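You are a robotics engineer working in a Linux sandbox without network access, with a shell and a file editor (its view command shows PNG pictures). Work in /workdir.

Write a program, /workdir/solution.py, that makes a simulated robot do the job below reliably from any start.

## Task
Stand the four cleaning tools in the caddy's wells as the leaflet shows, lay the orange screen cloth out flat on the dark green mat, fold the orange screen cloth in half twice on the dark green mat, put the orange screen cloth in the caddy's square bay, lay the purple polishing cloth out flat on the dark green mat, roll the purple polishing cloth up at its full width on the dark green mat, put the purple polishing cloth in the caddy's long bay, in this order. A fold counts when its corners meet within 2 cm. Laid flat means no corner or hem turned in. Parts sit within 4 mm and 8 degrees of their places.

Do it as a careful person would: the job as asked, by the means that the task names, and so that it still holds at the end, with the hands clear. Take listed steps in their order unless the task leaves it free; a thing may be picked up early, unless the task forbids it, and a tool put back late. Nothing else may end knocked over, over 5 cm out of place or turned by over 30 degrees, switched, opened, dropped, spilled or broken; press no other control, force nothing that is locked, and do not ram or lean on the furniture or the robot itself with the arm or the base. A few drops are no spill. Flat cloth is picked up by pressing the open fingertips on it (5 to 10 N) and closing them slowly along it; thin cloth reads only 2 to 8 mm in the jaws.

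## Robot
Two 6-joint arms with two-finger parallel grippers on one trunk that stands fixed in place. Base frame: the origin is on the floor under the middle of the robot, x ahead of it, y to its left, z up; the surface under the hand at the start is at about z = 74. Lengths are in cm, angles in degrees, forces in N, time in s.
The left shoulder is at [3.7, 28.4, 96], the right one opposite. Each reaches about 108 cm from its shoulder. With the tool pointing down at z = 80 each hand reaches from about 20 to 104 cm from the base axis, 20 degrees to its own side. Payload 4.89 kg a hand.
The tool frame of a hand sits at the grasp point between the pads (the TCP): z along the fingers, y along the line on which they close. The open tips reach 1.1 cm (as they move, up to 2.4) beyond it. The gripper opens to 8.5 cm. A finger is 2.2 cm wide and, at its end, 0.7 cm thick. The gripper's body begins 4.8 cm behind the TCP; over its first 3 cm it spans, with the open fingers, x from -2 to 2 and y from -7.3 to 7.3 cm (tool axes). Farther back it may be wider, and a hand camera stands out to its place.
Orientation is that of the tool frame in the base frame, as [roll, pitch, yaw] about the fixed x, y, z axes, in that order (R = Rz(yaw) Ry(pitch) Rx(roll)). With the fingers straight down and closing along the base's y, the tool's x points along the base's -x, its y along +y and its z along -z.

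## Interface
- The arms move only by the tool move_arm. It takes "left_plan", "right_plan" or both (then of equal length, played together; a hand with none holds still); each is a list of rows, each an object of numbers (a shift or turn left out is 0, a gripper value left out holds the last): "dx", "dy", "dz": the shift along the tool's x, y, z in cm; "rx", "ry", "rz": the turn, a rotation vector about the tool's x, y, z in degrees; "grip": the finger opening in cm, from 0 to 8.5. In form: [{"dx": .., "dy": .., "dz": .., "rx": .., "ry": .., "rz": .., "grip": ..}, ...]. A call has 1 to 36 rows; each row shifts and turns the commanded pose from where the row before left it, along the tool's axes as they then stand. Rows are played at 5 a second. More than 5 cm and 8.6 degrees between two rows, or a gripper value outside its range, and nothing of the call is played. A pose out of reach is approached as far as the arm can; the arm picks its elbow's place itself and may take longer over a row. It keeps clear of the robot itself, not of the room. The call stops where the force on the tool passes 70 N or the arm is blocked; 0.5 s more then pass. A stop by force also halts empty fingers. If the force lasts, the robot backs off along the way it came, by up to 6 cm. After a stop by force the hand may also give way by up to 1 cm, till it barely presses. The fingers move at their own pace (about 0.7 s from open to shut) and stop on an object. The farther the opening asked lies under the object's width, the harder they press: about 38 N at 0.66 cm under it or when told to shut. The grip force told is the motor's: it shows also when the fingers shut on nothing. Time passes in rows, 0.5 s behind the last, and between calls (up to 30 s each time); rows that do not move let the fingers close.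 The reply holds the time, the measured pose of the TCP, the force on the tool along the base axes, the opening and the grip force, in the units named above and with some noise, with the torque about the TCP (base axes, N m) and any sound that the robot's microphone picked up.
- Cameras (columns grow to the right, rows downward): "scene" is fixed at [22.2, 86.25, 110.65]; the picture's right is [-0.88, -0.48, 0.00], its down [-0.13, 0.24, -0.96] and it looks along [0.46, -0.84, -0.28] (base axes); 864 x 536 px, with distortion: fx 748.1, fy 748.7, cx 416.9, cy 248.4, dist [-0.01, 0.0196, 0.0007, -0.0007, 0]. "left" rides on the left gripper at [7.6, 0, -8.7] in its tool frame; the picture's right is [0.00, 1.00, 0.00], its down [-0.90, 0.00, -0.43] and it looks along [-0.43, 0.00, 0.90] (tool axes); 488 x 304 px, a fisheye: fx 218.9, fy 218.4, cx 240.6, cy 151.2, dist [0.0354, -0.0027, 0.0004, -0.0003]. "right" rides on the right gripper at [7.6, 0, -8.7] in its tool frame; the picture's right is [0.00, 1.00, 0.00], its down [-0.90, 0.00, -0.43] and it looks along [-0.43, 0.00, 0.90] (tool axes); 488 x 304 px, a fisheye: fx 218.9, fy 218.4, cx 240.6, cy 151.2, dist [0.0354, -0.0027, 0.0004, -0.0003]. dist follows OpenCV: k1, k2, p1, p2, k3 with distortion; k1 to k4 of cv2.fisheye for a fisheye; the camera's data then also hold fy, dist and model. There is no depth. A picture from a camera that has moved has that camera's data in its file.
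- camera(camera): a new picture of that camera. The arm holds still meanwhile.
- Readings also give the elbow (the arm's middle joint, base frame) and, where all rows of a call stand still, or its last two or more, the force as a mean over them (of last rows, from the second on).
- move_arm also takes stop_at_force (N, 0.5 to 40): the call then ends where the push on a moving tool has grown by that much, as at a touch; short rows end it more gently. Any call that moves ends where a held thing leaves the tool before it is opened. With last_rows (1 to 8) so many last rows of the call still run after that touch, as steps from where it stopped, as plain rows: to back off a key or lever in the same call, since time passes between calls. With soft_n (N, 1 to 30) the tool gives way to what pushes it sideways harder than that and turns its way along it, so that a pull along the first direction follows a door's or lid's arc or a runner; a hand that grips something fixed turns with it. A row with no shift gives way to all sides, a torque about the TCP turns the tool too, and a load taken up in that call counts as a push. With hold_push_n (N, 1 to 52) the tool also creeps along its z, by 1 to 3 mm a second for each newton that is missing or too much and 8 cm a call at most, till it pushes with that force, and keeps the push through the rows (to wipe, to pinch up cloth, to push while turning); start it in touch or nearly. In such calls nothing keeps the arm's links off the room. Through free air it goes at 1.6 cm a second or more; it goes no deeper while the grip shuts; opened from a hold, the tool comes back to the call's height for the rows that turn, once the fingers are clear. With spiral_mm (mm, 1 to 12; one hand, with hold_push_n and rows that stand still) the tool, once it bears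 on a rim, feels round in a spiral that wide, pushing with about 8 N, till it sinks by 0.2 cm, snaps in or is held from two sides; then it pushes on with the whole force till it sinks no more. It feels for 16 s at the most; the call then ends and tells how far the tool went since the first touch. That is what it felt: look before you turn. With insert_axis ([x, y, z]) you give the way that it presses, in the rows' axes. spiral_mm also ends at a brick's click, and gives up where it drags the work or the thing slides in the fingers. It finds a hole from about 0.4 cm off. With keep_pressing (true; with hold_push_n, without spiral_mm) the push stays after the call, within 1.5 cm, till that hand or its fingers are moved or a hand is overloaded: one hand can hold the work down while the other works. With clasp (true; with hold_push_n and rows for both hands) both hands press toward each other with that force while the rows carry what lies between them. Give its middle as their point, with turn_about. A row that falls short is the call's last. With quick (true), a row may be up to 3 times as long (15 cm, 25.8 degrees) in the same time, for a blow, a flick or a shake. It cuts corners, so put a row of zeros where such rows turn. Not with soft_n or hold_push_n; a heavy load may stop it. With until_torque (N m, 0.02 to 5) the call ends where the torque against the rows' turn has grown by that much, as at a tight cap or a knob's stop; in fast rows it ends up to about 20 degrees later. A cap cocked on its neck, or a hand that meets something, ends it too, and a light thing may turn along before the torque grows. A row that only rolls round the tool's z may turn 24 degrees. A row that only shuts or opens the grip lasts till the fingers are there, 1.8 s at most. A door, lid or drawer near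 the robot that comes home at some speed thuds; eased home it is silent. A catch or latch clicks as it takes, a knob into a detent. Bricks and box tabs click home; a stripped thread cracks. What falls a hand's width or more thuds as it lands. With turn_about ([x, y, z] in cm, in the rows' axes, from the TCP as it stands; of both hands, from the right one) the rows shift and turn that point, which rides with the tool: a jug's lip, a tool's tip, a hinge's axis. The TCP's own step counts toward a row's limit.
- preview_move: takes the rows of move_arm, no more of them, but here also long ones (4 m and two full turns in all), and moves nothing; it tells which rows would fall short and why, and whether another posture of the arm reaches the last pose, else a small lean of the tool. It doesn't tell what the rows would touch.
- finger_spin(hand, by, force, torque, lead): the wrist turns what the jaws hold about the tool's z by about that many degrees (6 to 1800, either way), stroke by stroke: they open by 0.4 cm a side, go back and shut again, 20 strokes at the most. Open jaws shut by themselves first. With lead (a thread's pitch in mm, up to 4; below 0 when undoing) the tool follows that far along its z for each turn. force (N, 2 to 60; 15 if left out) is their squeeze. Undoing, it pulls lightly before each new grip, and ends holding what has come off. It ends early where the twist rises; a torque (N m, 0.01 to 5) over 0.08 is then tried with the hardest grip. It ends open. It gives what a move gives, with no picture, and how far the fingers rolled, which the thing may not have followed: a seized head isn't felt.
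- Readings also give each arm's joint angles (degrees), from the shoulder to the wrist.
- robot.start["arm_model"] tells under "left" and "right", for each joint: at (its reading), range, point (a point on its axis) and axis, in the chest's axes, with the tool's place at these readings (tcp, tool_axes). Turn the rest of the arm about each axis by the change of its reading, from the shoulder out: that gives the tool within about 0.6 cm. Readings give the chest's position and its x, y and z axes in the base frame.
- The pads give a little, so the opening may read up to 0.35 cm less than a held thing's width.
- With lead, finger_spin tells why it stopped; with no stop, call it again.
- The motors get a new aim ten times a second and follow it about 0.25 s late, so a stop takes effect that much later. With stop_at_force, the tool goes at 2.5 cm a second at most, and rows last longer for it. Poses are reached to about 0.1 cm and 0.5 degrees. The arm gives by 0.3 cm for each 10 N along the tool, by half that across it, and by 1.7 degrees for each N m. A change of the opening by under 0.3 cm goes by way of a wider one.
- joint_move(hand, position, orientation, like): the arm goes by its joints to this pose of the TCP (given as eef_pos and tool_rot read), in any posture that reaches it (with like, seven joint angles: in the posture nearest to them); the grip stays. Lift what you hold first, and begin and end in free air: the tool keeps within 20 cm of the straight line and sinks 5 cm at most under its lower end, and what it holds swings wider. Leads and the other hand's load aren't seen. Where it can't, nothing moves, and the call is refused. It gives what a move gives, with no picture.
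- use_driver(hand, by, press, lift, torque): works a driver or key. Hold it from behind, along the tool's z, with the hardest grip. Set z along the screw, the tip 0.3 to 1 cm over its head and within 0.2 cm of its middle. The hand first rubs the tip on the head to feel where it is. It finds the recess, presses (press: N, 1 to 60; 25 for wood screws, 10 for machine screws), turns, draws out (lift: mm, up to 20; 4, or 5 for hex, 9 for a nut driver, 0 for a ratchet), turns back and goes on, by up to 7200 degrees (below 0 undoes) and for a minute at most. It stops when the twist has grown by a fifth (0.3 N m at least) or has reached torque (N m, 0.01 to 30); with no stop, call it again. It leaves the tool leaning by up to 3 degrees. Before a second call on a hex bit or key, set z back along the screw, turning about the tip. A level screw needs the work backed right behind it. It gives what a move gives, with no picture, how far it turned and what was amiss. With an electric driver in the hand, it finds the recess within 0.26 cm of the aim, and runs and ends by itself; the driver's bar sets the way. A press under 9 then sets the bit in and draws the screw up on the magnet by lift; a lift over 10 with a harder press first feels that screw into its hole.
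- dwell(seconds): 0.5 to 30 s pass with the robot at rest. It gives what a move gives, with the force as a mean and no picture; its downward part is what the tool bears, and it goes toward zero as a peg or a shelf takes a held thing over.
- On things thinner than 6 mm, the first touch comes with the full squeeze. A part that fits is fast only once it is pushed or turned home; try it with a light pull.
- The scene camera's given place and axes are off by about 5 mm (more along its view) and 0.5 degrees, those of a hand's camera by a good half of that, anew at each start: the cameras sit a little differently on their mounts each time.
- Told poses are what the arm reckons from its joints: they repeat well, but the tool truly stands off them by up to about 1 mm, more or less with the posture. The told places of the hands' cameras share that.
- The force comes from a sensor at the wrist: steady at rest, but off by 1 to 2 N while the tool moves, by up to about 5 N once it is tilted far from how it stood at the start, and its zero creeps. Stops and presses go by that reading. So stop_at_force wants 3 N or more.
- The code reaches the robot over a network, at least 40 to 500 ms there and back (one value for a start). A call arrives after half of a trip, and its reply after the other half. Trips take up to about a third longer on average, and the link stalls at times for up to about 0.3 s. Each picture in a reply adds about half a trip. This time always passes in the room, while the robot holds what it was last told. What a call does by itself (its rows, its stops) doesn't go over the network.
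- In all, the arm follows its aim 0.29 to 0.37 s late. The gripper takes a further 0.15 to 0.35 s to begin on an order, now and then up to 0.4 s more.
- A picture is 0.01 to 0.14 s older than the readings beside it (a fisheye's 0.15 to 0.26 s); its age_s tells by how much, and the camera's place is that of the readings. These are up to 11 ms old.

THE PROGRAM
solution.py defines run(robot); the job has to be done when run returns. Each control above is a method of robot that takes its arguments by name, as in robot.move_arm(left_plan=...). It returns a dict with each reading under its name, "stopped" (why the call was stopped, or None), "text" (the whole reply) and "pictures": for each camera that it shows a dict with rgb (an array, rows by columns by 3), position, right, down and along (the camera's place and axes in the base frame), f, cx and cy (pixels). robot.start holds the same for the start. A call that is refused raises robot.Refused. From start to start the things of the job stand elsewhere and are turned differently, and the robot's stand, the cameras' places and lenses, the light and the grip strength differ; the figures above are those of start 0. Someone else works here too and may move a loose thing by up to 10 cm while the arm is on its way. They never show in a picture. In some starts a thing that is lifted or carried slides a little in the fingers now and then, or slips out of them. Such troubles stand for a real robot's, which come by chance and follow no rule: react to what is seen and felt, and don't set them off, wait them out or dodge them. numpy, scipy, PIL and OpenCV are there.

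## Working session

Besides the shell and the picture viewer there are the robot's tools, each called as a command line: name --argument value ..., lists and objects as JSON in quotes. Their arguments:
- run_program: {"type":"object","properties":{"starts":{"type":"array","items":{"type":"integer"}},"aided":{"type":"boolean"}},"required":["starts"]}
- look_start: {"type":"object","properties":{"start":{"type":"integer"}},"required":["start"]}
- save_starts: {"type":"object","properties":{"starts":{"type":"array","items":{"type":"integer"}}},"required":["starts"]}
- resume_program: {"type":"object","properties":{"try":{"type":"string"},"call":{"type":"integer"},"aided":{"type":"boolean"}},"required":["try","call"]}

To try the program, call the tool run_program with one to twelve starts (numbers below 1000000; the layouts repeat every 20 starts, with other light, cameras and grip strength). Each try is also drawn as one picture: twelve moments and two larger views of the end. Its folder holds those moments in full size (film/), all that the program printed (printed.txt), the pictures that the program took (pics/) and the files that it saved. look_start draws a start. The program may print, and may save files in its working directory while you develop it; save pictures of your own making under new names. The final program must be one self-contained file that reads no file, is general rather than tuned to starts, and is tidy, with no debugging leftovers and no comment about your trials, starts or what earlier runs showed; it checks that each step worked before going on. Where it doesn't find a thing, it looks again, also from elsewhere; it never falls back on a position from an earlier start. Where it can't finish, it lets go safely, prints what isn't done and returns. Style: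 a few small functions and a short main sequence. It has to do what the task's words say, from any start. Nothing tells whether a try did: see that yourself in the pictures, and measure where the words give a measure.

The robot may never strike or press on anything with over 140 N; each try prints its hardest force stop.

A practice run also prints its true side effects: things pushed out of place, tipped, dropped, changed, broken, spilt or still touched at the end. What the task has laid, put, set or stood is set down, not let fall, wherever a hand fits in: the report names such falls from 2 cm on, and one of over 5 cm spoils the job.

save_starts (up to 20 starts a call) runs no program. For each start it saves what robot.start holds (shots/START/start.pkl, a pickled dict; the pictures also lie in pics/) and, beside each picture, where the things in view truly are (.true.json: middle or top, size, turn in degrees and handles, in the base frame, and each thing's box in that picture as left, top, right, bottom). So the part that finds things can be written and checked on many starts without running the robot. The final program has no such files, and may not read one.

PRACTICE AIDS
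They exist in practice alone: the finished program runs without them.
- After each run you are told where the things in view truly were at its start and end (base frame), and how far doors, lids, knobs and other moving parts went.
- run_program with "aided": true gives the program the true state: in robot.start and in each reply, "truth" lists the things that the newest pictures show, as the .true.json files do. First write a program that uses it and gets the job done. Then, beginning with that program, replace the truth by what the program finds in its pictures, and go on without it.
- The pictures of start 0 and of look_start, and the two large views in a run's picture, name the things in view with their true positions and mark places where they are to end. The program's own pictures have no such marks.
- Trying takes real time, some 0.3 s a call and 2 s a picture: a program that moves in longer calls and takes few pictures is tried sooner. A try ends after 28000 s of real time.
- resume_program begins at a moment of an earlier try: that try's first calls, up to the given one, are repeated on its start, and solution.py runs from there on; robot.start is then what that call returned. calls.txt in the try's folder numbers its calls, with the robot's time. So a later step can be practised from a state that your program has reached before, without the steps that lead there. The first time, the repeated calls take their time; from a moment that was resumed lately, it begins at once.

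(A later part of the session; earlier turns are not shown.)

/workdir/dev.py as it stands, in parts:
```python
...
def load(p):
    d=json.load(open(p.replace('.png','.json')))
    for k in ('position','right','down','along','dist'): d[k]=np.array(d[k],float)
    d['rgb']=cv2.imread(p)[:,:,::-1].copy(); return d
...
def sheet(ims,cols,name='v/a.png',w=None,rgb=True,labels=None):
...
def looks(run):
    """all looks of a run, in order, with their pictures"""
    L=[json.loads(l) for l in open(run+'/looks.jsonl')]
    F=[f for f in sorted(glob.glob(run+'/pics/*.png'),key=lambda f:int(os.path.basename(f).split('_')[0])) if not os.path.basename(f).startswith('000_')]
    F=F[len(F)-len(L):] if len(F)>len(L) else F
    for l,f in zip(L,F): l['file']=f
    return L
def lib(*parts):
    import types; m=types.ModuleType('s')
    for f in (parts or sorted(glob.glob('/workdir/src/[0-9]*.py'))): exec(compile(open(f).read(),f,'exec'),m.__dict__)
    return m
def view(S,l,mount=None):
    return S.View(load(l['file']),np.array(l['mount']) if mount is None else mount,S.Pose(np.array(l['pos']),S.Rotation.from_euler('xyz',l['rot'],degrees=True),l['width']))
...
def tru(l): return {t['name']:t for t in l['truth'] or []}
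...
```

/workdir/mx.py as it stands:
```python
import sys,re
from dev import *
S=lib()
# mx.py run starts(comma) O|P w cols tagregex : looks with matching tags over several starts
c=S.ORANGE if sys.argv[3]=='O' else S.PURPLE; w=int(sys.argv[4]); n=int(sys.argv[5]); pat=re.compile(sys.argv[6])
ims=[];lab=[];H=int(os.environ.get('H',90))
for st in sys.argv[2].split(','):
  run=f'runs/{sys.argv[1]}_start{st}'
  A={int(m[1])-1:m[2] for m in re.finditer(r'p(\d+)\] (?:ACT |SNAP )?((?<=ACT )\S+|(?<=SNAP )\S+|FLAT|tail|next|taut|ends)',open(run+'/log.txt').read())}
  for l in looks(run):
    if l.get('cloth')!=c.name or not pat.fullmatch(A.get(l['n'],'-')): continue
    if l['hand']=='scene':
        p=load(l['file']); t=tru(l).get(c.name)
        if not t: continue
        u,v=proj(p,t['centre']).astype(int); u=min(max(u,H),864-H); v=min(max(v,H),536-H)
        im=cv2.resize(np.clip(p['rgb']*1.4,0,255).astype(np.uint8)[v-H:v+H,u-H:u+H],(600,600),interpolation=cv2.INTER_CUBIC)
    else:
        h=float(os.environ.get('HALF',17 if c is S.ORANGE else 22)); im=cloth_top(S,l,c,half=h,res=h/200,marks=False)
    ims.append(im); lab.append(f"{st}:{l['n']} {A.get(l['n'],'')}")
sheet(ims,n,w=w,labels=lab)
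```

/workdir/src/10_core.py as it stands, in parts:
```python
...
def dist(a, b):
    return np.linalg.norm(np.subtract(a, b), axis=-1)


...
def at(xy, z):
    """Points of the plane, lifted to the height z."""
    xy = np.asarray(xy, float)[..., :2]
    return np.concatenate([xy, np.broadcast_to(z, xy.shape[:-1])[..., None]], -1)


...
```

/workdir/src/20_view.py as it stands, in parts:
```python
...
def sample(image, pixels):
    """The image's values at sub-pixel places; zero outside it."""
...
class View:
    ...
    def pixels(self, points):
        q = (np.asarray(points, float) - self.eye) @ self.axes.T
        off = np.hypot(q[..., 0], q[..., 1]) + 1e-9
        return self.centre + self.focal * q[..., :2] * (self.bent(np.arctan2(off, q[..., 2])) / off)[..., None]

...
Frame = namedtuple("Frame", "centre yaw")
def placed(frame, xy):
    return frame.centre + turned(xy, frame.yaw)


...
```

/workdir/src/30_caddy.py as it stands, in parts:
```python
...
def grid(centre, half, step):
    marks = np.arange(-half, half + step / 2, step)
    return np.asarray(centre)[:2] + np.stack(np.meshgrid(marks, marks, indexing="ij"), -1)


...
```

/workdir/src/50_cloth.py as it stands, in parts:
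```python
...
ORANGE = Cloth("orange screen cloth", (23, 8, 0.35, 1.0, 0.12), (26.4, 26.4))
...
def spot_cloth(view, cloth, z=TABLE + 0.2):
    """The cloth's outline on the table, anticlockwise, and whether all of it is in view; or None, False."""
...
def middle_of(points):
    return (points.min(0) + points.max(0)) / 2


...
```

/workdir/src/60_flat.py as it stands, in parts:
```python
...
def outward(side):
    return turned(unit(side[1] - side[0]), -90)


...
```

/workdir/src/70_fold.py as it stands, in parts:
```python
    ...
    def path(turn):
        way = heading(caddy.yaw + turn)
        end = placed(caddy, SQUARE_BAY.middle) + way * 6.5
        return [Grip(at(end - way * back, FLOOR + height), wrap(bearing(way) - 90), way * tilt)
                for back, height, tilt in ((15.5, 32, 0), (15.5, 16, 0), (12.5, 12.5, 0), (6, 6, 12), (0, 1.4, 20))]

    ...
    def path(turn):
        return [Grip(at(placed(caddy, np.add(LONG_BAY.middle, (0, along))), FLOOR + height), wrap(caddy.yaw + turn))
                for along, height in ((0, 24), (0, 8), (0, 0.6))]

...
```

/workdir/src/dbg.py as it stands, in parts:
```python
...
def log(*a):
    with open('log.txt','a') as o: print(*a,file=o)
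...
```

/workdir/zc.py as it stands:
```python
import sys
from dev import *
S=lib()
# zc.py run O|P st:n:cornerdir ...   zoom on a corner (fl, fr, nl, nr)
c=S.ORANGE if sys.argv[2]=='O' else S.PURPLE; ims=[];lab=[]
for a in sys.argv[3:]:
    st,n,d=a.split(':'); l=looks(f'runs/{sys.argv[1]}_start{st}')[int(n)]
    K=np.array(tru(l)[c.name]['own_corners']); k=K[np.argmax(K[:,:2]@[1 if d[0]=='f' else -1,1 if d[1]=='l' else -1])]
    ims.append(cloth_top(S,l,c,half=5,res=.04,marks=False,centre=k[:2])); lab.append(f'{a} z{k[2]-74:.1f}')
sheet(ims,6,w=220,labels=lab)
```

View /workdir/v/b.png

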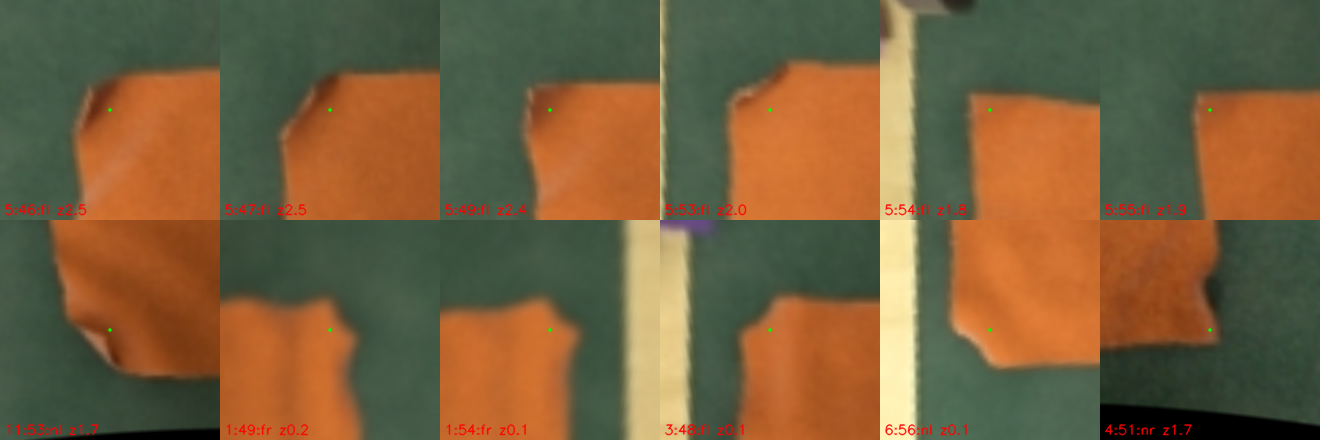

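View /workdir/v/a.png

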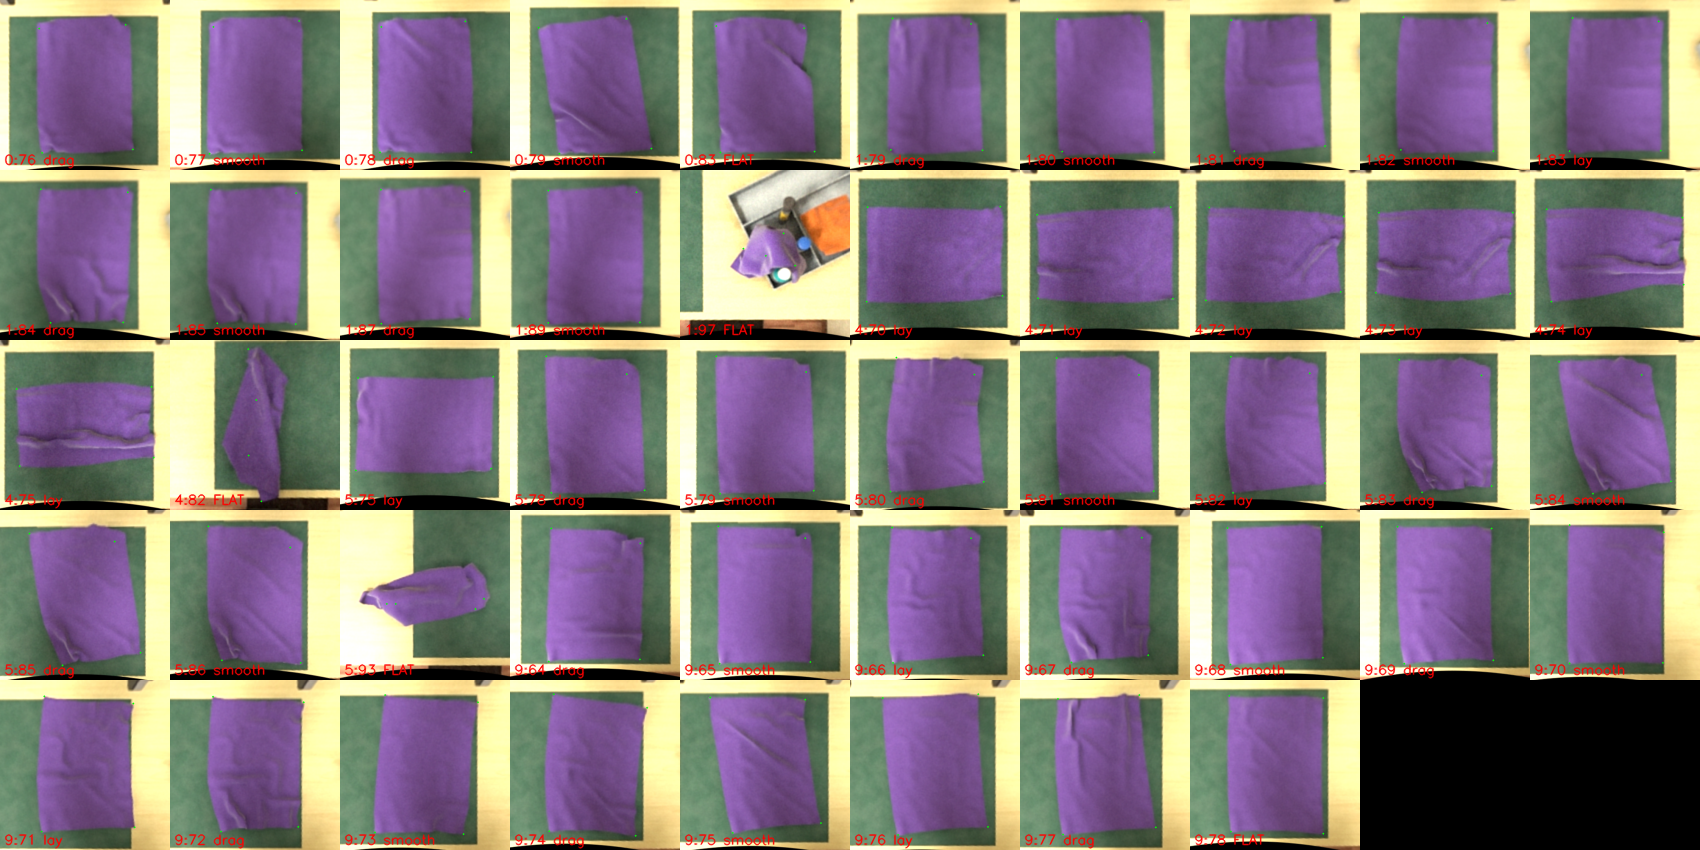

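```bash
cd /workdir && sed -i 's/A={int(m\[1\])-1:m\[2\] for m in re.finditer(\(.*\),open(run+.\/log.txt.).read())}/A={}\n  for m in re.finditer(\1,open(run+"\/log.txt").read()): A[int(m[1])-(m[2]!="taut")]=m[2]/' mx.py && H=130 HALF=24 python3 mx.py 028 2,3,10 P 150 11 'open|tail|next|taut'; grep -h -E "tail|taut|next|\] purple|STOP|TXT" runs/028_start{2,3,10}/log.txt | awk -F'[][s]' '$2>470' | cut -c1-130 | head -70
```

```text
   STOP 132.7 stopped in row 3 (right hand): it sank and bears again, or is held from two sides; the commanded pose is now the mea
   TXT 132.7 the right tool went since the first touch: [0.0, -0.36, -3.03]
[473s/1020 p55] purple [21.2] 0.28 0.0 T [11.2  9.8 10.  13.6] top 5.5 open 0.32
[497s/1083 p56] tail 28.98 T [18.6  8.9 19.1 13.2] top 3.0 open 0.35
[547s/1249 p57] tail 28.36 T [22.9  4.2 15.5  7. ] top 4.2 open 0.36
[580s/1448 p58] tail 30.48 T [25.2  4.7 23.1  2.7] top 4.5 open 0.28
[594s/1474 p60] purple [17.5] 0.28 1.76 T [25.1  5.  23.4  2.7] top 4.0 open 0.3
[623s/1594 p61] tail 33.28 T [26.   4.5 30.4  9.4] top 4.1 open 0.34
[655s/1697 p62] tail 33.95 T [26.1  3.1 26.2  8.7] top 3.4 open 0.37
[695s/1826 p63] tail 33.11 T [34.   2.6 27.7  5.2] top 3.5 open 0.35
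[712s/1915 p63] taut 30.28 32.62 [(0.4, 0.38), (1.7, 0.38)]
[729s/1992 p65] next 3.97 T [33.1  2.6 33.4  2.9] top 3.0 open 0.38
[741s/2008 p66] purple [17.7] 0.4 2.11 T [33.6  1.8 33.   2.8] top 2.9 open 0.41
[763s/2097 p67] tail 32.77 T [34.1  2.8 30.8  3. ] top 4.5 open 0.37
[798s/2221 p68] tail 33.21 T [32.6  2.6 25.9  6.5] top 3.1 open 0.42
[832s/2306 p69] tail 34.25 T [34.3  2.1 34.1  3.5] top 3.5 open 0.42
[853s/2401 p69] taut 31.46 32.47 [(0.6, 0.45), (0.7, 0.32)]
[870s/2473 p71] next 4.57 T [33.2  2.1 33.6  3.6] top 3.4 open 0.37
[881s/2490 p72] purple [18.8] 0.39 1.37 T [34.   2.7 33.5  3.6] top 3.3 open 0.38
[909s/2581 p73] tail 33.15 T [31.3  3.1 33.1  6.1] top 5.2 open 0.39
[946s/2686 p74] tail 34.7 T [31.4  3.6 27.   9.1] top 3.5 open 0.38
[980s/2770 p75] tail 33.98 T [27.3  1.9 34.1  8.2] top 4.6 open 0.3
[997s/2854 p75] taut 31.31 32.66 [(0.6, 0.35), (1.3, 0.38)]
[1015s/2931 p77] next 2.97 T [31.   0.7 33.6  5.1] top 3.8 open 0.23
[1027s/2947 p78] purple [18.4] 0.24 1.64 T [31.8  3.  33.3  5.2] top 3.7 open 0.26
[1051s/3024 p79] tail 33.19 T [26.4  4.1 27.8  4.4] top 5.2 open 0.25
[1080s/3106 p80] tail 22.83 T [19.7  7.3 21.   1.9] top 5.1 open 0.3
[1113s/3206 p81] tail 33.98 T [27.2  7.6 29.1  9.4] top 4.5 open 0.42
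[1130s/3248 p81] taut 31.01 34.02 [(0.4, 0.32), (1.2, 0.24)]
[1147s/3308 p83] next 30.59 T [33.1  9.1 34.1 22.2] top 3.6 open 0.5
[1182s/3391 p83] taut 27.43 27.73 [(-2.1, 0.32), (1.8, 0.24)]
[1202s/3433 p85] purple [8.4] 0.61 3.13 T [31.1  9.2 34.  19.7] top 3.4 open 0.6
   STOP 616.3 stopped in row 7 (right hand): the held thing left the tool; the commanded pose is now the measured one
[658s/1479 p63] purple [21.3] 0.31 0.0 T [13.6 10.1  9.2 13.8] top 5.6 open 0.34
[684s/1583 p64] tail 32.48 T [29.5  5.4 21.4 13.6] top 5.3 open 0.44
[722s/1684 p65] tail 34.21 T [24.7 12.7 16.1 22.2] top 6.0 open 0.38
[762s/1809 p66] tail 36.17 T [18.7 19.  25.1 15. ] top 3.4 open 0.49
[785s/1904 p66] taut 33.14 36.09 [(-0.3, 0.26), (0.7, 0.23)]
[804s/1977 p68] next 19.01 T [33.9 18.2 29.2 23.7] top 2.7 open 0.55
[821s/2052 p68] taut 16.99 17.6 [(-1.8, 0.26), (2.0, 0.23)]
[844s/2117 p70] purple [20.5] 0.33 1.59 T [20.5 22.2 19.7  3.2] top 6.4 open 0.33
[870s/2183 p71] tail 34.16 T [30.  21.  13.9  4.9] top 4.8 open 0.33
[902s/2254 p72] tail 35.23 T [25.6 12.3 31.3  8.5] top 3.2 open 0.37
[940s/2359 p73] tail 31.76 T [21.2  8.6 25.9 17. ] top 4.1 open 0.49
[962s/2442 p73] taut 28.81 30.72 [(0.1, 0.33), (0.6, 0.33)]
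[982s/2511 p75] next 11.23 T [23.7  8.8 30.4 18.7] top 3.0 open 0.45
[996s/2538 p76] purple [12.6] 0.46 3.33 T [23.7  8.4 30.3 18.7] top 2.8 open 0.46
[1022s/2616 p77] tail 39.58 T [23.9 17.4 26.  19.1] top 3.7 open 0.32
[1039s/2669 p77] taut 36.63 38.66 [(-0.4, 0.26), (0.9, 0.26)]
[1058s/2738 p79] next 20.9 T [23.4 19.  31.5 19.1] top 2.9 open 0.37
[1074s/2800 p79] taut 20.67 20.48 [(-2.3, 0.26), (2.6, 0.2)]
[1100s/2865 p81] purple [9.1] 0.69 1.58 T [14.4 16.9 25.5 19. ] top 2.4 open 0.69
[1127s/2932 p82] tail 35.55 T [20.3  9.7 29.8 19.6] top 4.2 open 0.35
[1150s/3008 p82] taut 32.73 36.25 [(-0.1, 0.26), (-0.6, 0.33)]
[1169s/3070 p84] next 15.48 T [30.3 20.4 31.1 18.8] top 2.3 open 0.51
[1181s/3082 p85] purple [13.7] 0.52 0.0 T [30.4 20.4 31.3 19. ] top 2.2 open 0.53
   TXT 121.8 the right tool went since the first touch: [0.1, 0.23, -0.06]
[519s/1025 p56] purple [20.2] 0.33 0.0 T [19.3 10.2  8.  18.5] top 5.9 open 0.36
[549s/1121 p57] tail 33.79 T [33.3 13.3 23.1 14. ] top 5.3 open 0.45
[588s/1220 p58] tail 36.6 T [18.9 20.4 27.5 16.5] top 3.4 open 0.41
[612s/1388 p58] taut 33.69 38.81 [(1.2, 0.15), (0.3, 0.27)]
[629s/1463 p60] next 22.41 T [34.1 23.5 32.5 22.8] top 2.7 open 0.56
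[650s/1542 p60] taut 20.14 20.48 [(-0.1, 0.15), (1.6, 0.27)]
[672s/1586 p62] purple [15.6] 0.5 0.0 T [15.9 22.5 20.9 23.5] top 3.9 open 0.52
[699s/1673 p63] tail 34.93 T [29.7 17.  19.1 14.6] top 5.3 open 0.36
[730s/1765 p64] tail 29.35 T [ 7.7 12.8 26.5 20.2] top 4.0 open 0.37
[762s/1886 p65] tail 31.91 T [19.2 12.1 30.3  5.4] top 4.1 open 0.49
[783s/1982 p65] taut 28.9 35.79 [(0.0, 0.33), (1.2, 0.24)]
[800s/2065 p67] next 14.0 T [33.2 16.4 33.2 21.2] top 3.3 open 0.53
[811s/2093 p68] purple [13.6] 0.55 2.84 T [33.1 17.2 32.4 21.2] top 3.3 open 0.54
```

View /workdir/v/a.png

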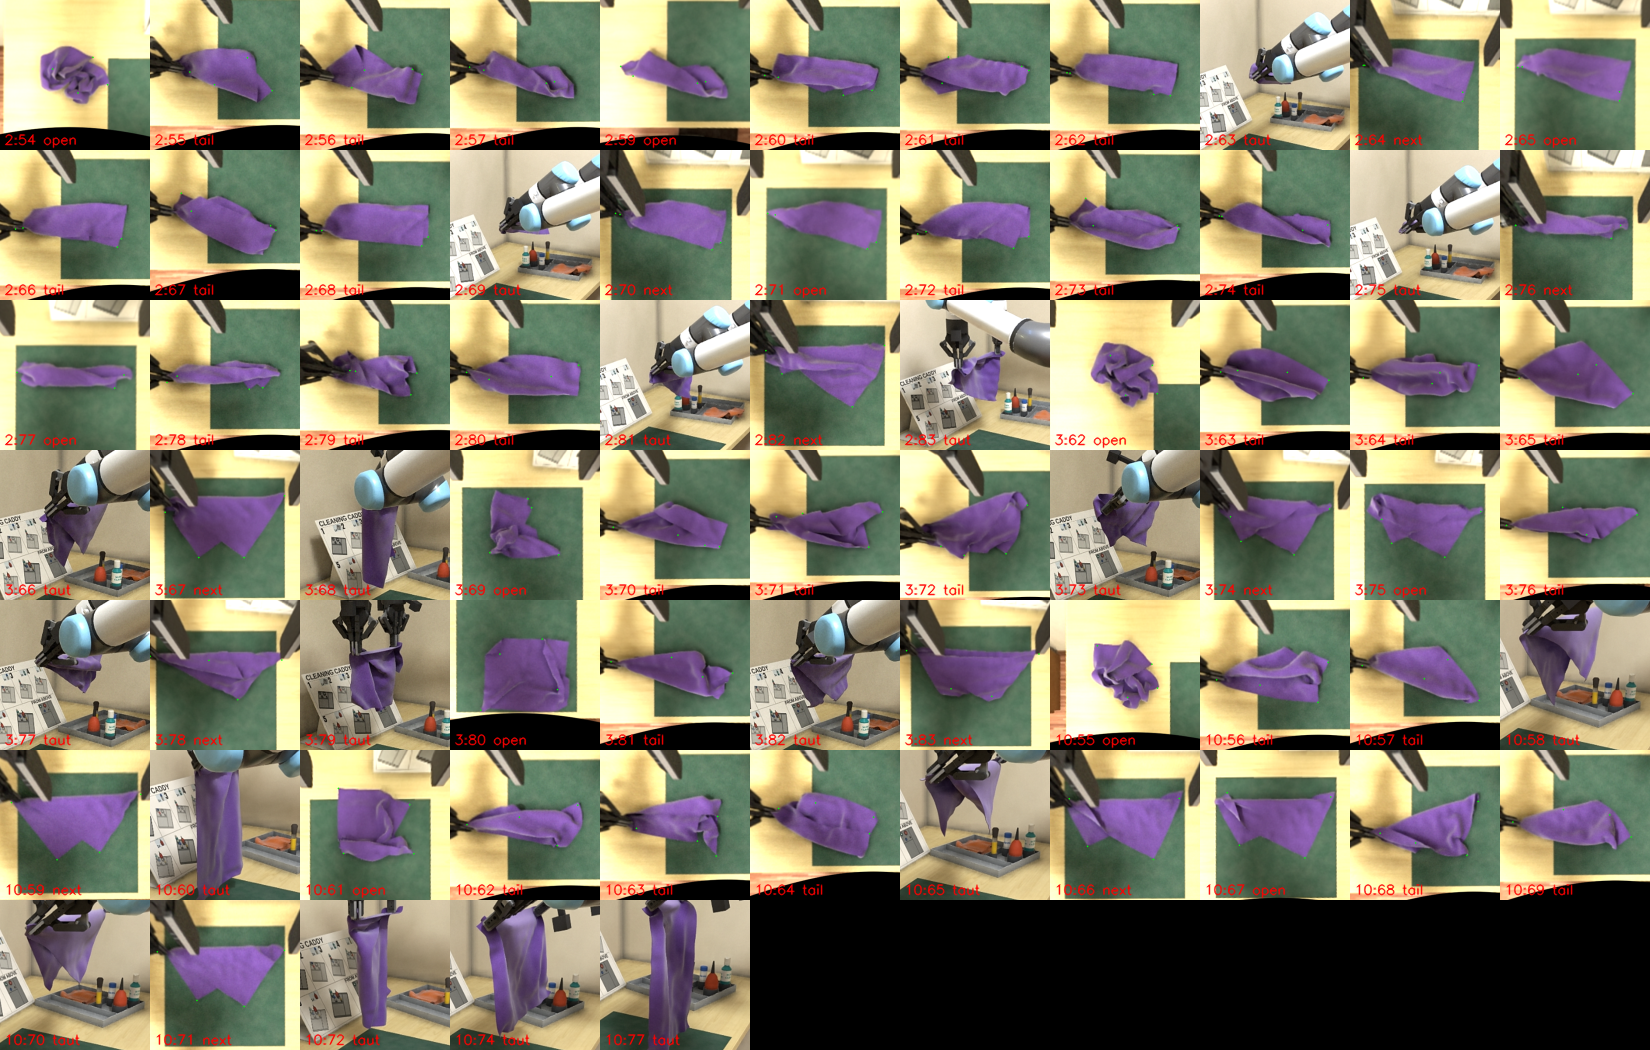

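```bash
cd /workdir && cat > fe.py <<'E'
import sys,re
from dev import *
S=lib()
for run in sorted(glob.glob(f'runs/{sys.argv[1]}*')):
    t=open(run+'/log.txt').read(); L=looks(run)
    for m in re.finditer(r'p(\d+)\] (?:ACT (folded)|SNAP (pinch|hang))',t):
        l=L[int(m[1])-1]; T=tru(l).get(S.ORANGE.name)
        if not T: continue
        K=np.array(T['own_corners']); c=np.array(T['centre'])
        print(run[-8:],m[2] or m[3],' '.join(str(np.round(k-[*K[:,:2].mean(0),74],1).tolist()) for k in K),round(T['top_z']-74,1), re.findall(r'pinched (\[.*?\])',t[:m.start()])[-1] if m[3]=='pinch' else '')
E
python3 fe.py 028; H=75 python3 mx.py 028 0,1,2,4,10 O 230 7 'pinch|hang|over|low|set'
```

```text
8_start0 pinch [11.5, 13.4, 0.1] [11.6, -12.4, 0.3] [-11.2, -13.7, 0.2] [-12.0, 12.8, 0.5] 1.6 [0.21, 0.21]
8_start0 hang [11.1, 6.5, 1.7] [-10.2, -7.4, 2.2] [-11.0, -7.1, 2.0] [10.2, 8.0, 2.2] 15.2 
8_start0 folded [11.2, 6.6, 0.7] [-11.0, -6.5, 0.7] [-11.5, -6.9, 0.1] [11.2, 6.8, 0.5] 1.2 
8_start0 pinch [8.8, 4.0, 0.2] [-8.1, -4.3, 0.7] [-9.8, -4.8, 0.1] [9.2, 5.1, 0.3] 2.3 [0.38, 0.91]
8_start0 hang [0.3, -1.2, 4.2] [-0.5, 0.2, 4.8] [-0.2, 1.4, 2.3] [0.2, -0.3, 3.1] 15.9 
8_start0 folded [-0.4, -1.6, 0.1] [-1.4, 0.5, 0.1] [1.2, 1.6, 0.3] [0.6, -0.6, 0.1] 2.9 
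8_start1 pinch [11.2, 13.4, 0.3] [11.2, -11.8, 0.1] [-10.0, -14.2, 0.1] [-12.3, 12.5, 0.1] 1.8 [0.24, 0.2]
8_start1 hang [11.3, 6.0, 1.8] [-9.7, -6.1, 2.5] [-11.9, -6.0, 2.3] [10.2, 6.2, 1.6] 14.9 
8_start1 folded [10.8, 7.0, 0.7] [-10.2, -6.6, 0.2] [-11.5, -7.4, 0.4] [10.8, 7.0, 0.4] 1.5 
8_start1 pinch [9.0, 5.8, 0.6] [-8.3, -5.4, 0.3] [-10.0, -6.3, 0.5] [9.2, 5.9, 0.3] 2.7 [0.4, 1.2]
8_start1 hang [1.3, -0.5, 3.6] [-1.2, 0.2, 4.0] [-1.2, 0.5, 1.6] [1.2, -0.2, 3.2] 16.2 
8_start1 folded [-0.1, -0.5, 1.3] [-1.3, 0.5, 0.4] [1.4, 0.5, 0.5] [0.0, -0.5, 1.1] 2.3 
_start10 pinch [11.6, 13.3, 0.1] [11.5, -12.8, 0.1] [-11.7, -12.9, 0.4] [-11.3, 12.4, 1.4] 1.6 [0.21, 0.24]
_start10 hang [12.0, 6.2, 1.6] [-10.1, -7.4, 1.6] [-11.0, -5.8, 2.1] [9.1, 7.0, 2.3] 15.0 
_start10 folded [11.9, 6.4, 0.7] [-10.6, -6.8, 0.6] [-11.1, -6.3, 0.2] [9.8, 6.7, 0.1] 1.2 
_start10 pinch [10.2, 5.1, 0.6] [-8.5, -5.6, 0.6] [-10.0, -5.1, 0.2] [8.3, 5.5, 0.1] 2.8 [0.39, 1.2]
_start10 hang [1.2, -0.8, 3.4] [-1.0, -0.6, 3.3] [-0.1, 0.7, 2.0] [-0.1, 0.8, 4.4] 16.3 
_start10 folded [0.1, -0.8, 1.1] [-0.2, -0.7, 0.1] [1.2, 0.7, 0.1] [-1.1, 0.8, 0.5] 1.7 
8_start2 pinch [12.0, -12.8, 0.7] [-11.3, -13.1, 0.6] [-11.5, 12.2, 0.7] [10.8, 13.8, 0.1] 1.9 [0.24, 0.21]
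8_start2 hang [-9.8, -8.8, 2.5] [-10.1, -6.2, 2.0] [10.3, 8.0, 2.8] [9.7, 7.0, 2.1] 15.1 
8_start2 folded [-11.6, -7.1, 1.0] [-10.4, -6.9, 0.3] [10.8, 7.5, 0.3] [11.2, 6.4, 0.1] 2.1 
8_start2 pinch [-10.9, -6.2, 1.0] [-9.7, -6.7, 0.4] [10.3, 7.1, 0.4] [10.3, 5.7, 0.1] 3.3 [0.35]
8_start2 hang [-1.8, -3.2, 3.4] [-0.4, -1.7, 3.0] [-0.3, 2.5, 2.3] [2.4, 2.4, 3.5] 19.7 
8_start2 folded [-0.6, -1.0, 0.1] [-0.1, -0.2, 0.6] [-0.1, 1.6, 0.3] [0.7, -0.3, 1.2] 3.3 
8_start3 pinch [13.8, -11.4, 0.1] [8.7, 14.4, 0.1] [-13.1, 11.6, 0.1] [-9.3, -14.6, 0.8] 2.1 [0.2, 0.2]
8_start3 hang [-9.7, -8.2, 2.0] [9.0, 7.8, 2.6] [10.4, 7.8, 2.3] [-9.9, -7.4, 2.2] 15.2 
8_start3 folded [-10.4, -8.5, 0.2] [9.5, 7.7, 0.1] [10.7, 9.0, 0.4] [-9.8, -8.1, 0.1] 1.5 
8_start3 pinch [-6.3, -6.5, 0.1] [6.6, 5.6, 0.1] [8.1, 7.3, 0.4] [-8.5, -6.5, 0.1] 3.0 [0.36, 0.4]
8_start3 hang [-1.0, -2.0, 4.6] [0.5, 0.3, 5.6] [1.8, 1.1, 3.5] [-1.3, 0.7, 2.4] 16.5 
8_start3 folded [-0.5, -1.9, 0.3] [-1.7, 0.1, 0.7] [0.7, 0.6, 1.0] [1.5, 1.1, 0.4] 3.0 
8_start4 pinch [-11.7, 13.1, 0.1] [-11.0, -12.6, 1.6] [11.3, -13.0, 0.7] [11.5, 12.6, 0.2] 2.3 [0.25, 0.51]
8_start4 hang [11.2, 6.3, 2.0] [-11.2, -4.4, 2.4] [-11.1, -7.0, 2.1] [11.0, 5.1, 2.0] 15.1 
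8_start4 folded [11.5, 6.6, 0.1] [-11.3, -6.0, 0.1] [-11.1, -6.5, 1.4] [10.8, 6.0, 0.8] 2.0 
8_start4 pinch [9.9, 5.6, 0.1] [-9.7, -5.2, 0.1] [-9.5, -5.5, 1.3] [9.2, 5.0, 0.8] 2.7 [0.44, 1.04]
8_start4 hang [1.5, 1.1, 0.1] [-0.5, 1.9, 1.3] [-2.3, -0.7, 2.5] [1.4, -2.3, 3.5] 16.2 
8_start4 folded [2.5, 1.9, 0.1] [-0.5, 1.7, 1.2] [-0.8, -1.4, 0.1] [-1.2, -2.3, 0.4] 2.5 
8_start5 pinch [12.0, -12.6, 0.2] [-11.6, -13.2, 0.1] [-11.5, 12.8, 0.1] [11.2, 13.0, 1.9] 2.2 [0.19, 0.19]
8_start5 hang [-10.7, -7.8, 2.2] [-10.6, -5.7, 1.6] [10.9, 8.1, 3.0] [10.5, 5.5, 0.8] 15.1 
8_start5 folded [-11.7, -7.2, 0.4] [-10.4, -6.9, 0.2] [11.2, 8.8, 0.1] [10.8, 5.4, 1.8] 1.8 
8_start5 pinch [-11.1, -6.5, 0.5] [-9.6, -6.6, 0.2] [10.5, 8.3, 0.1] [10.2, 4.8, 1.9] 2.7 [0.29]
8_start5 hang [-1.4, -1.1, 2.1] [-1.4, -0.1, 2.5] [-0.4, 1.6, 2.3] [3.3, -0.4, 3.5] 19.8 
8_start5 folded [-0.4, 0.3, 0.1] [-0.6, 0.8, 0.2] [-0.4, 1.4, 0.2] [1.5, -2.6, 1.2] 3.0 
8_start6 pinch [11.1, 12.7, 0.1] [-11.4, 13.6, 0.1] [-11.2, -12.7, 0.1] [11.3, -13.6, 0.1] 1.6 [0.24, 0.21]
8_start6 hang [12.0, 5.2, 3.2] [11.1, 4.9, 1.1] [-12.3, -5.2, 2.7] [-10.8, -5.0, 1.9] 15.2 
8_start6 folded [11.2, 7.4, 0.5] [11.5, 4.9, 1.4] [-11.9, -6.1, 0.1] [-10.8, -6.2, 0.1] 1.7 
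8_start6 pinch [8.0, 6.3, 0.4] [8.7, 4.1, 1.3] [-9.0, -5.3, 0.1] [-7.8, -5.0, 0.2] 3.4 [0.63, 0.81]
8_start6 hang [1.0, 1.4, 3.3] [2.2, 0.2, 3.6] [-1.5, -0.5, 3.0] [-1.7, -1.1, 4.6] 17.1 
8_start6 folded [0.2, 1.3, 0.9] [0.5, -0.0, 1.4] [0.3, -0.3, 0.1] [-1.2, -0.8, 0.3] 2.8 
```

View /workdir/v/a.png

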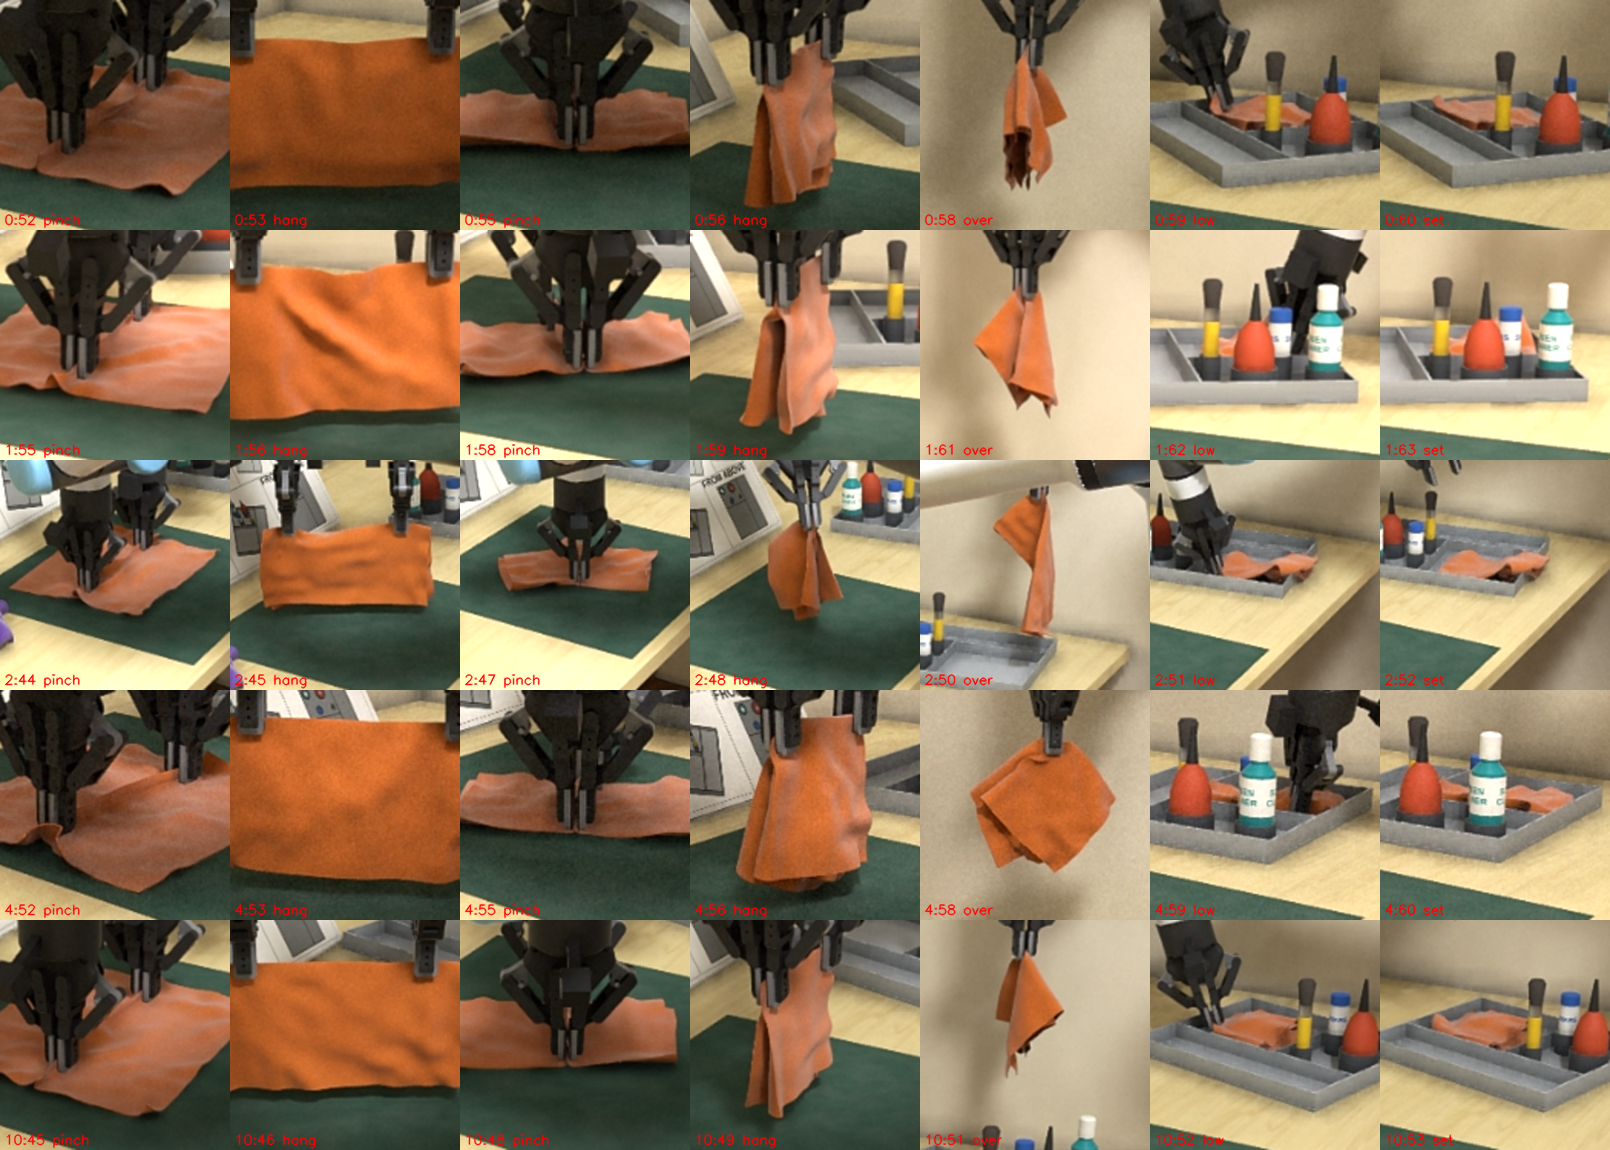

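```bash
cd /workdir && H=95 HALF=19 python3 mx.py 028 0,10,9 P 260 6 'rolled|clamp|over|low|set|bay'; grep -h -E "SNAP (clamp|over|low|set)" runs/028_start{0,10}/log.txt | awk -F'[][s]' '$2>1000' | cut -c1-200; python3 - <<'E'
import glob,json,numpy as np,pickle
from dev import *
S=lib()
for r in sorted(glob.glob('runs/028*/state.pkl')):
    m,mat,cad=pickle.load(open(r,'rb')); c=S.Frame(*cad)
    print(r[5:16],np.round(mat[0],1),round(mat[1],1),'wells y',np.round(max(S.placed(c,t.well)[1] for t in S.TOOLS)-mat[0][1],1),'rim y',np.round(S.placed(c,S.ROUND*S.CADDY_SIZE/2)[:,1].max()-mat[0][1],1))
E
```

```text
[1425s/3786 p107] SNAP clamp [[56.0, -10.2, 74.4], [55.4, 14.3, 74.1], [60.5, 13.0, 76.4], [59.2, -6.8, 75.6]] 79.2 [8.47, 0.94]
[1432s/3828 p108] SNAP over [[68.0, -35.0, 89.6], [74.8, -47.1, 90.9], [77.1, -48.9, 96.7], [69.3, -32.3, 97.3]] 103.1 [8.47, 0.84]
[1438s/3854 p109] SNAP low [[68.1, -34.7, 74.5], [74.5, -46.5, 77.1], [78.5, -48.3, 77.1], [68.2, -32.4, 75.5]] 80.0 [8.47, 0.8]
[1444s/3872 p110] SNAP set [[68.1, -34.6, 74.5], [74.9, -46.8, 77.0], [80.2, -47.7, 76.9], [68.2, -32.5, 75.2]] 79.5 [8.47, 5.04]
[1364s/3387 p110] SNAP clamp [[61.7, -14.7, 74.5], [63.3, 9.3, 74.1], [63.5, 8.1, 74.6], [64.9, -10.6, 74.9]] 78.6 [8.43, 1.32]
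[1371s/3409 p111] SNAP over [[74.3, -44.2, 89.6], [84.0, -48.4, 89.7], [88.1, -47.5, 92.7], [74.0, -42.3, 96.5]] 102.3 [8.43, 1.17]
[1376s/3426 p112] SNAP low [[74.0, -44.2, 74.5], [83.3, -49.5, 75.1], [88.8, -48.4, 74.6], [73.8, -42.1, 75.0]] 79.6 [8.43, 1.08]
[1382s/3440 p113] SNAP set [[74.0, -44.2, 74.5], [83.7, -49.8, 74.9], [88.8, -48.4, 74.7], [73.9, -42.0, 75.2]] 80.0 [8.43, 5.01]
028_start0/ [64.9  1.9] 0.0 wells y -40.4 rim y -27.0
028_start1/ [74.9  2. ] 0.2 wells y -36.1 rim y -26.3
028_start10 [69.9 -3.1] 0.2 wells y -45.4 rim y -32.2
028_start11 [74.9  6.9] -0.0 wells y -46.3 rim y -28.3
028_start2/ [69.7 -3.1] -0.2 wells y -39.4 rim y -36.1
028_start3/ [59.8 -3.1] 0.1 wells y -33.4 rim y -29.9
028_start4/ [69.8 -3. ] -0.0 wells y -32.2 rim y -27.9
028_start5/ [74.7  2. ] -0.1 wells y -53.7 rim y -32.3
028_start6/ [54.8  1.9] 0.0 wells y -46.8 rim y -29.2
028_start7/ [54.9 12.1] -0.0 wells y -41.9 rim y -30.2
028_start9/ [69.7 12. ] -0.0 wells y -43.0 rim y -30.4
```

View /workdir/v/a.png

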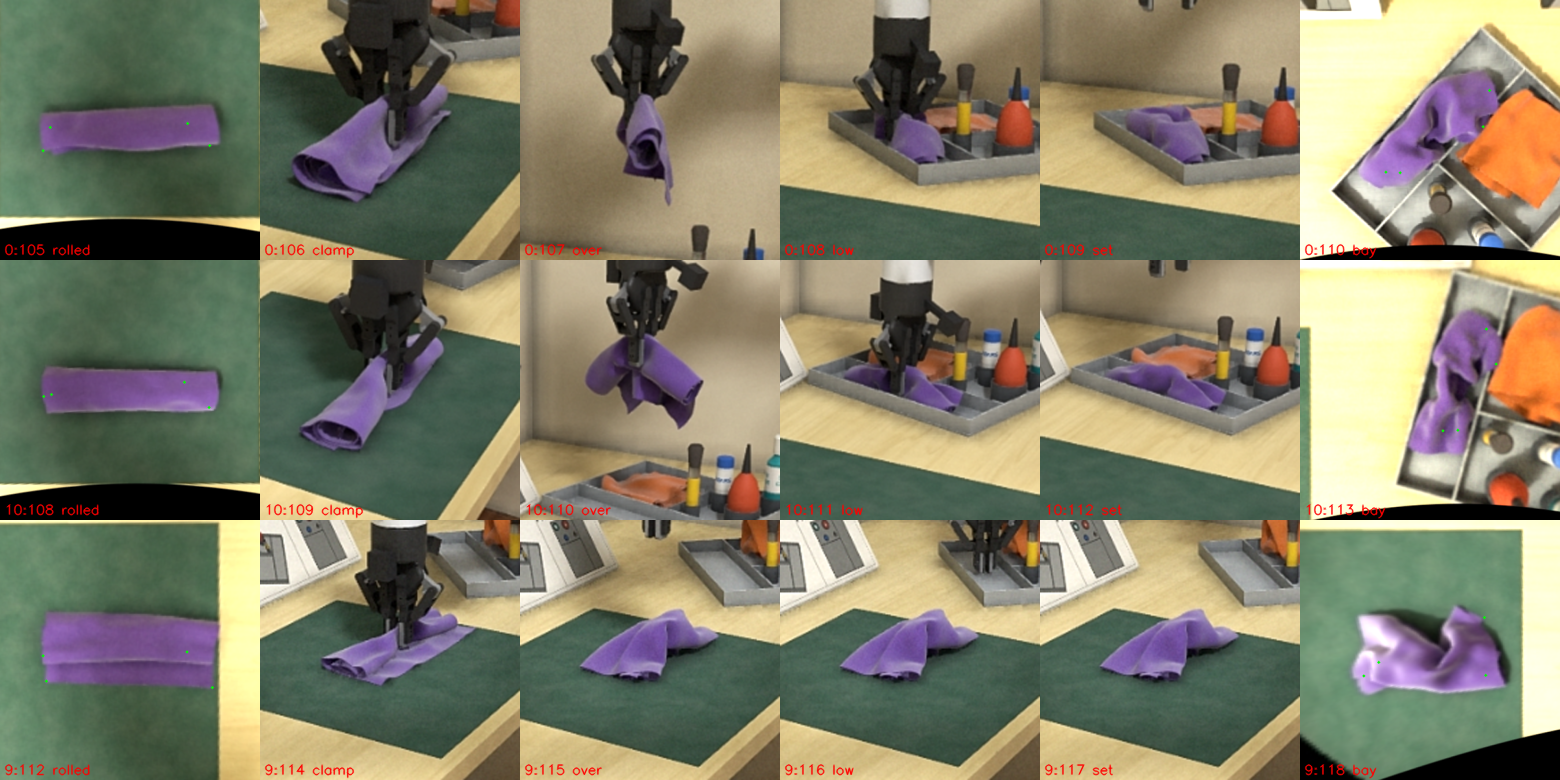

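```bash
cd /workdir
cat > ds.py <<'E'
from dev import *
import sys
S=lib(); D=pickle.load(open('v/ds.pkl','rb')) if os.path.exists('v/ds.pkl') else []
have={d['run'] for d in D}
for run in sorted(glob.glob('runs/0*')):
    if run in have or not os.path.exists(run+'/looks.jsonl') or run<'runs/007': continue
    for l in looks(run):
        if l['hand']=='scene' or not l.get('truth') or 'file' not in l or not ({'find_cloth','held_outline'}&set(l['by'])): continue
        cs=[c for c in (S.ORANGE,S.PURPLE) if l.get('cloth',c.name)==c.name]
        v=view(S,l)
        for c in cs:
            t=tru(l).get(c.name)
            if not t: continue
            P,whole=S.spot_cloth(v,c)
            if P is None or S.dist(S.middle_of(P),t['centre'][:2])>8 or S.dist(S.middle_of(P),v.eye[:2])>25 or not(whole or 'held_outline' in l['by']): continue
            m=S.middle_of(P); G=S.grid(m,25,.25)
            D.append(dict(run=run,n=l['n'],c=c.name[0],P=P,K=np.array(t['own_corners']),open=t.get('lies_open'),top=t['top_z']-74,held='held_outline' in l['by'],m=m,im=np.clip(S.sample(v.rgb,v.pixels(S.at(G,74.2))),0,255).astype(np.uint8)))
pickle.dump(D,open('v/ds.pkl','wb')); print(len(D),np.histogram([d['open'] for d in D],np.arange(0,1.11,.1))[0])
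E
time python3 ds.py
```

```text
750 [  0  10 131 135 117  75  33  24  51 160  14]
real	0m59.168s
user	0m54.606s
sys	0m1.851s
```

```bash
cd /workdir && cat > hd.py <<'E'
from dev import *
import sys
from scipy.optimize import minimize
S=lib(); D=[d for d in pickle.load(open('v/ds.pkl','rb')) if .38<d['open']<.93 and not d['held']]
dist,unit,turned,bearing,wrap,STEP=S.dist,S.unit,S.turned,S.bearing,S.wrap,S.STEP
def bend(P,reach):
    k=int(reach/STEP); return wrap(bearing((np.roll(P,-k,0)-P).T)-bearing((P-np.roll(P,k,0)).T))
def cands(P,size):
    near,far=bend(P,1.5),bend(P,5); s=near+far
    V=np.flatnonzero((s==S.ndimage.maximum_filter1d(s,13,mode='wrap'))&(s>50))
    for i in V:
        for j in V:
            L=dist(P[i],P[j])
            if not 17<L<size[0]+2.5: continue
            arc=np.roll(P,-i,0)[:(j-i)%len(P)]; o=S.outward((P[i],P[j])); dev=abs((arc-P[i])@o).max()
            if dev>3.5 or len(arc)*STEP>1.4*L: continue
            sq=np.exp(-((far[[i,j]]-90)/22)**2); sh=np.minimum(near[[i,j]],85)/85
            yield P[[i,j]],[sq.sum(),sh.sum(),min(min(abs(L-np.array(size))),6),dev,L>29,min(-((P-P[i])@o).min(),22)/10,1]
X=[];Y=[];G=[];E=[]
for g,d in enumerate(D):
    size=(S.ORANGE if d['c']=='o' else S.PURPLE).size; K=d['K'][:,:2]
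    for e,f in cands(d['P'],size):
        err=min(np.hypot(dist(e[0],K[k]),dist(e[1],K[(k+s)%4])) for k in range(4) for s in (1,-1))
        X.append(f);Y.append(np.clip((8-err)/4,0,1));G.append(g);E.append(e)
X,Y,G=np.array(X,float),np.array(Y),np.array(G)
w=minimize(lambda w:np.sum(np.logaddexp(0,X@w)-Y*(X@w))+.1*w[:-1]@w[:-1],np.zeros(X.shape[1])).x; print(len(D),len(X),w)
B=[np.flatnonzero(G==g)[np.argmax((X@w)[G==g])] for g in np.unique(G)]
s=(X@w)[B]; y=Y[B]; o=np.array([D[g]['open'] for g in G[B]]); best=np.array([Y[G==g].max() for g in G[B]])
for lo,hi in ((.38,.46),(.46,.6),(.6,.75),(.75,.93)):
    print(lo,hi,[(a,int(m.sum()),round(y[m].mean(),2),round(best[m].mean(),2)) for a,b in ((-9,-1.5),(-1.5,0),(0,1.5),(1.5,9)) if (m:=(o>=lo)&(o<hi)&(s>=a)&(s<b)).any()])
ims=[];lab=[]
for b in [b for b in B if .43<D[G[b]]['open']<.75][-60:]:
    d=D[G[b]]; im=np.clip(d['im'][::-1,::-1]*1.3,0,255).astype(np.uint8).copy(); px=lambda p:tuple(np.round(((d['m']+25-p[:2])*4)[::-1]).astype(int).tolist())
    cv2.line(im,px(E[b][0]),px(E[b][1]),(255,255,0))
    for k in d['K']: cv2.circle(im,px(k),2,(0,255,0),-1)
    ims.append(im[10:-10,10:-10]); lab.append(f"{X[b]@w:.1f} y{Y[b]:.1f} {d['open']}")
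sheet(ims,10,w=165,labels=lab)
E
python3 hd.py
```

```text
275 1120 [ 1.41  0.63  0.07  0.21  0.49  2.49 -7.09]
0.38 0.46 [(-9, 3, np.float64(0.0), np.float64(0.14)), (-1.5, 23, np.float64(0.43), np.float64(0.61)), (0, 15, np.float64(0.47), np.float64(0.68)), (1.5, 7, np.float64(0.74), np.float64(0.88))]
0.46 0.6 [(-1.5, 12, np.float64(0.3), np.float64(0.43)), (0, 37, np.float64(0.41), np.float64(0.79)), (1.5, 29, np.float64(0.83), np.float64(1.0))]
0.6 0.75 [(-9, 1, np.float64(0.0), np.float64(0.0)), (0, 5, np.float64(0.7), np.float64(0.97)), (1.5, 39, np.float64(0.94), np.float64(1.0))]
0.75 0.93 [(0, 1, np.float64(1.0), np.float64(1.0)), (1.5, 102, np.float64(0.98), np.float64(1.0))]
```

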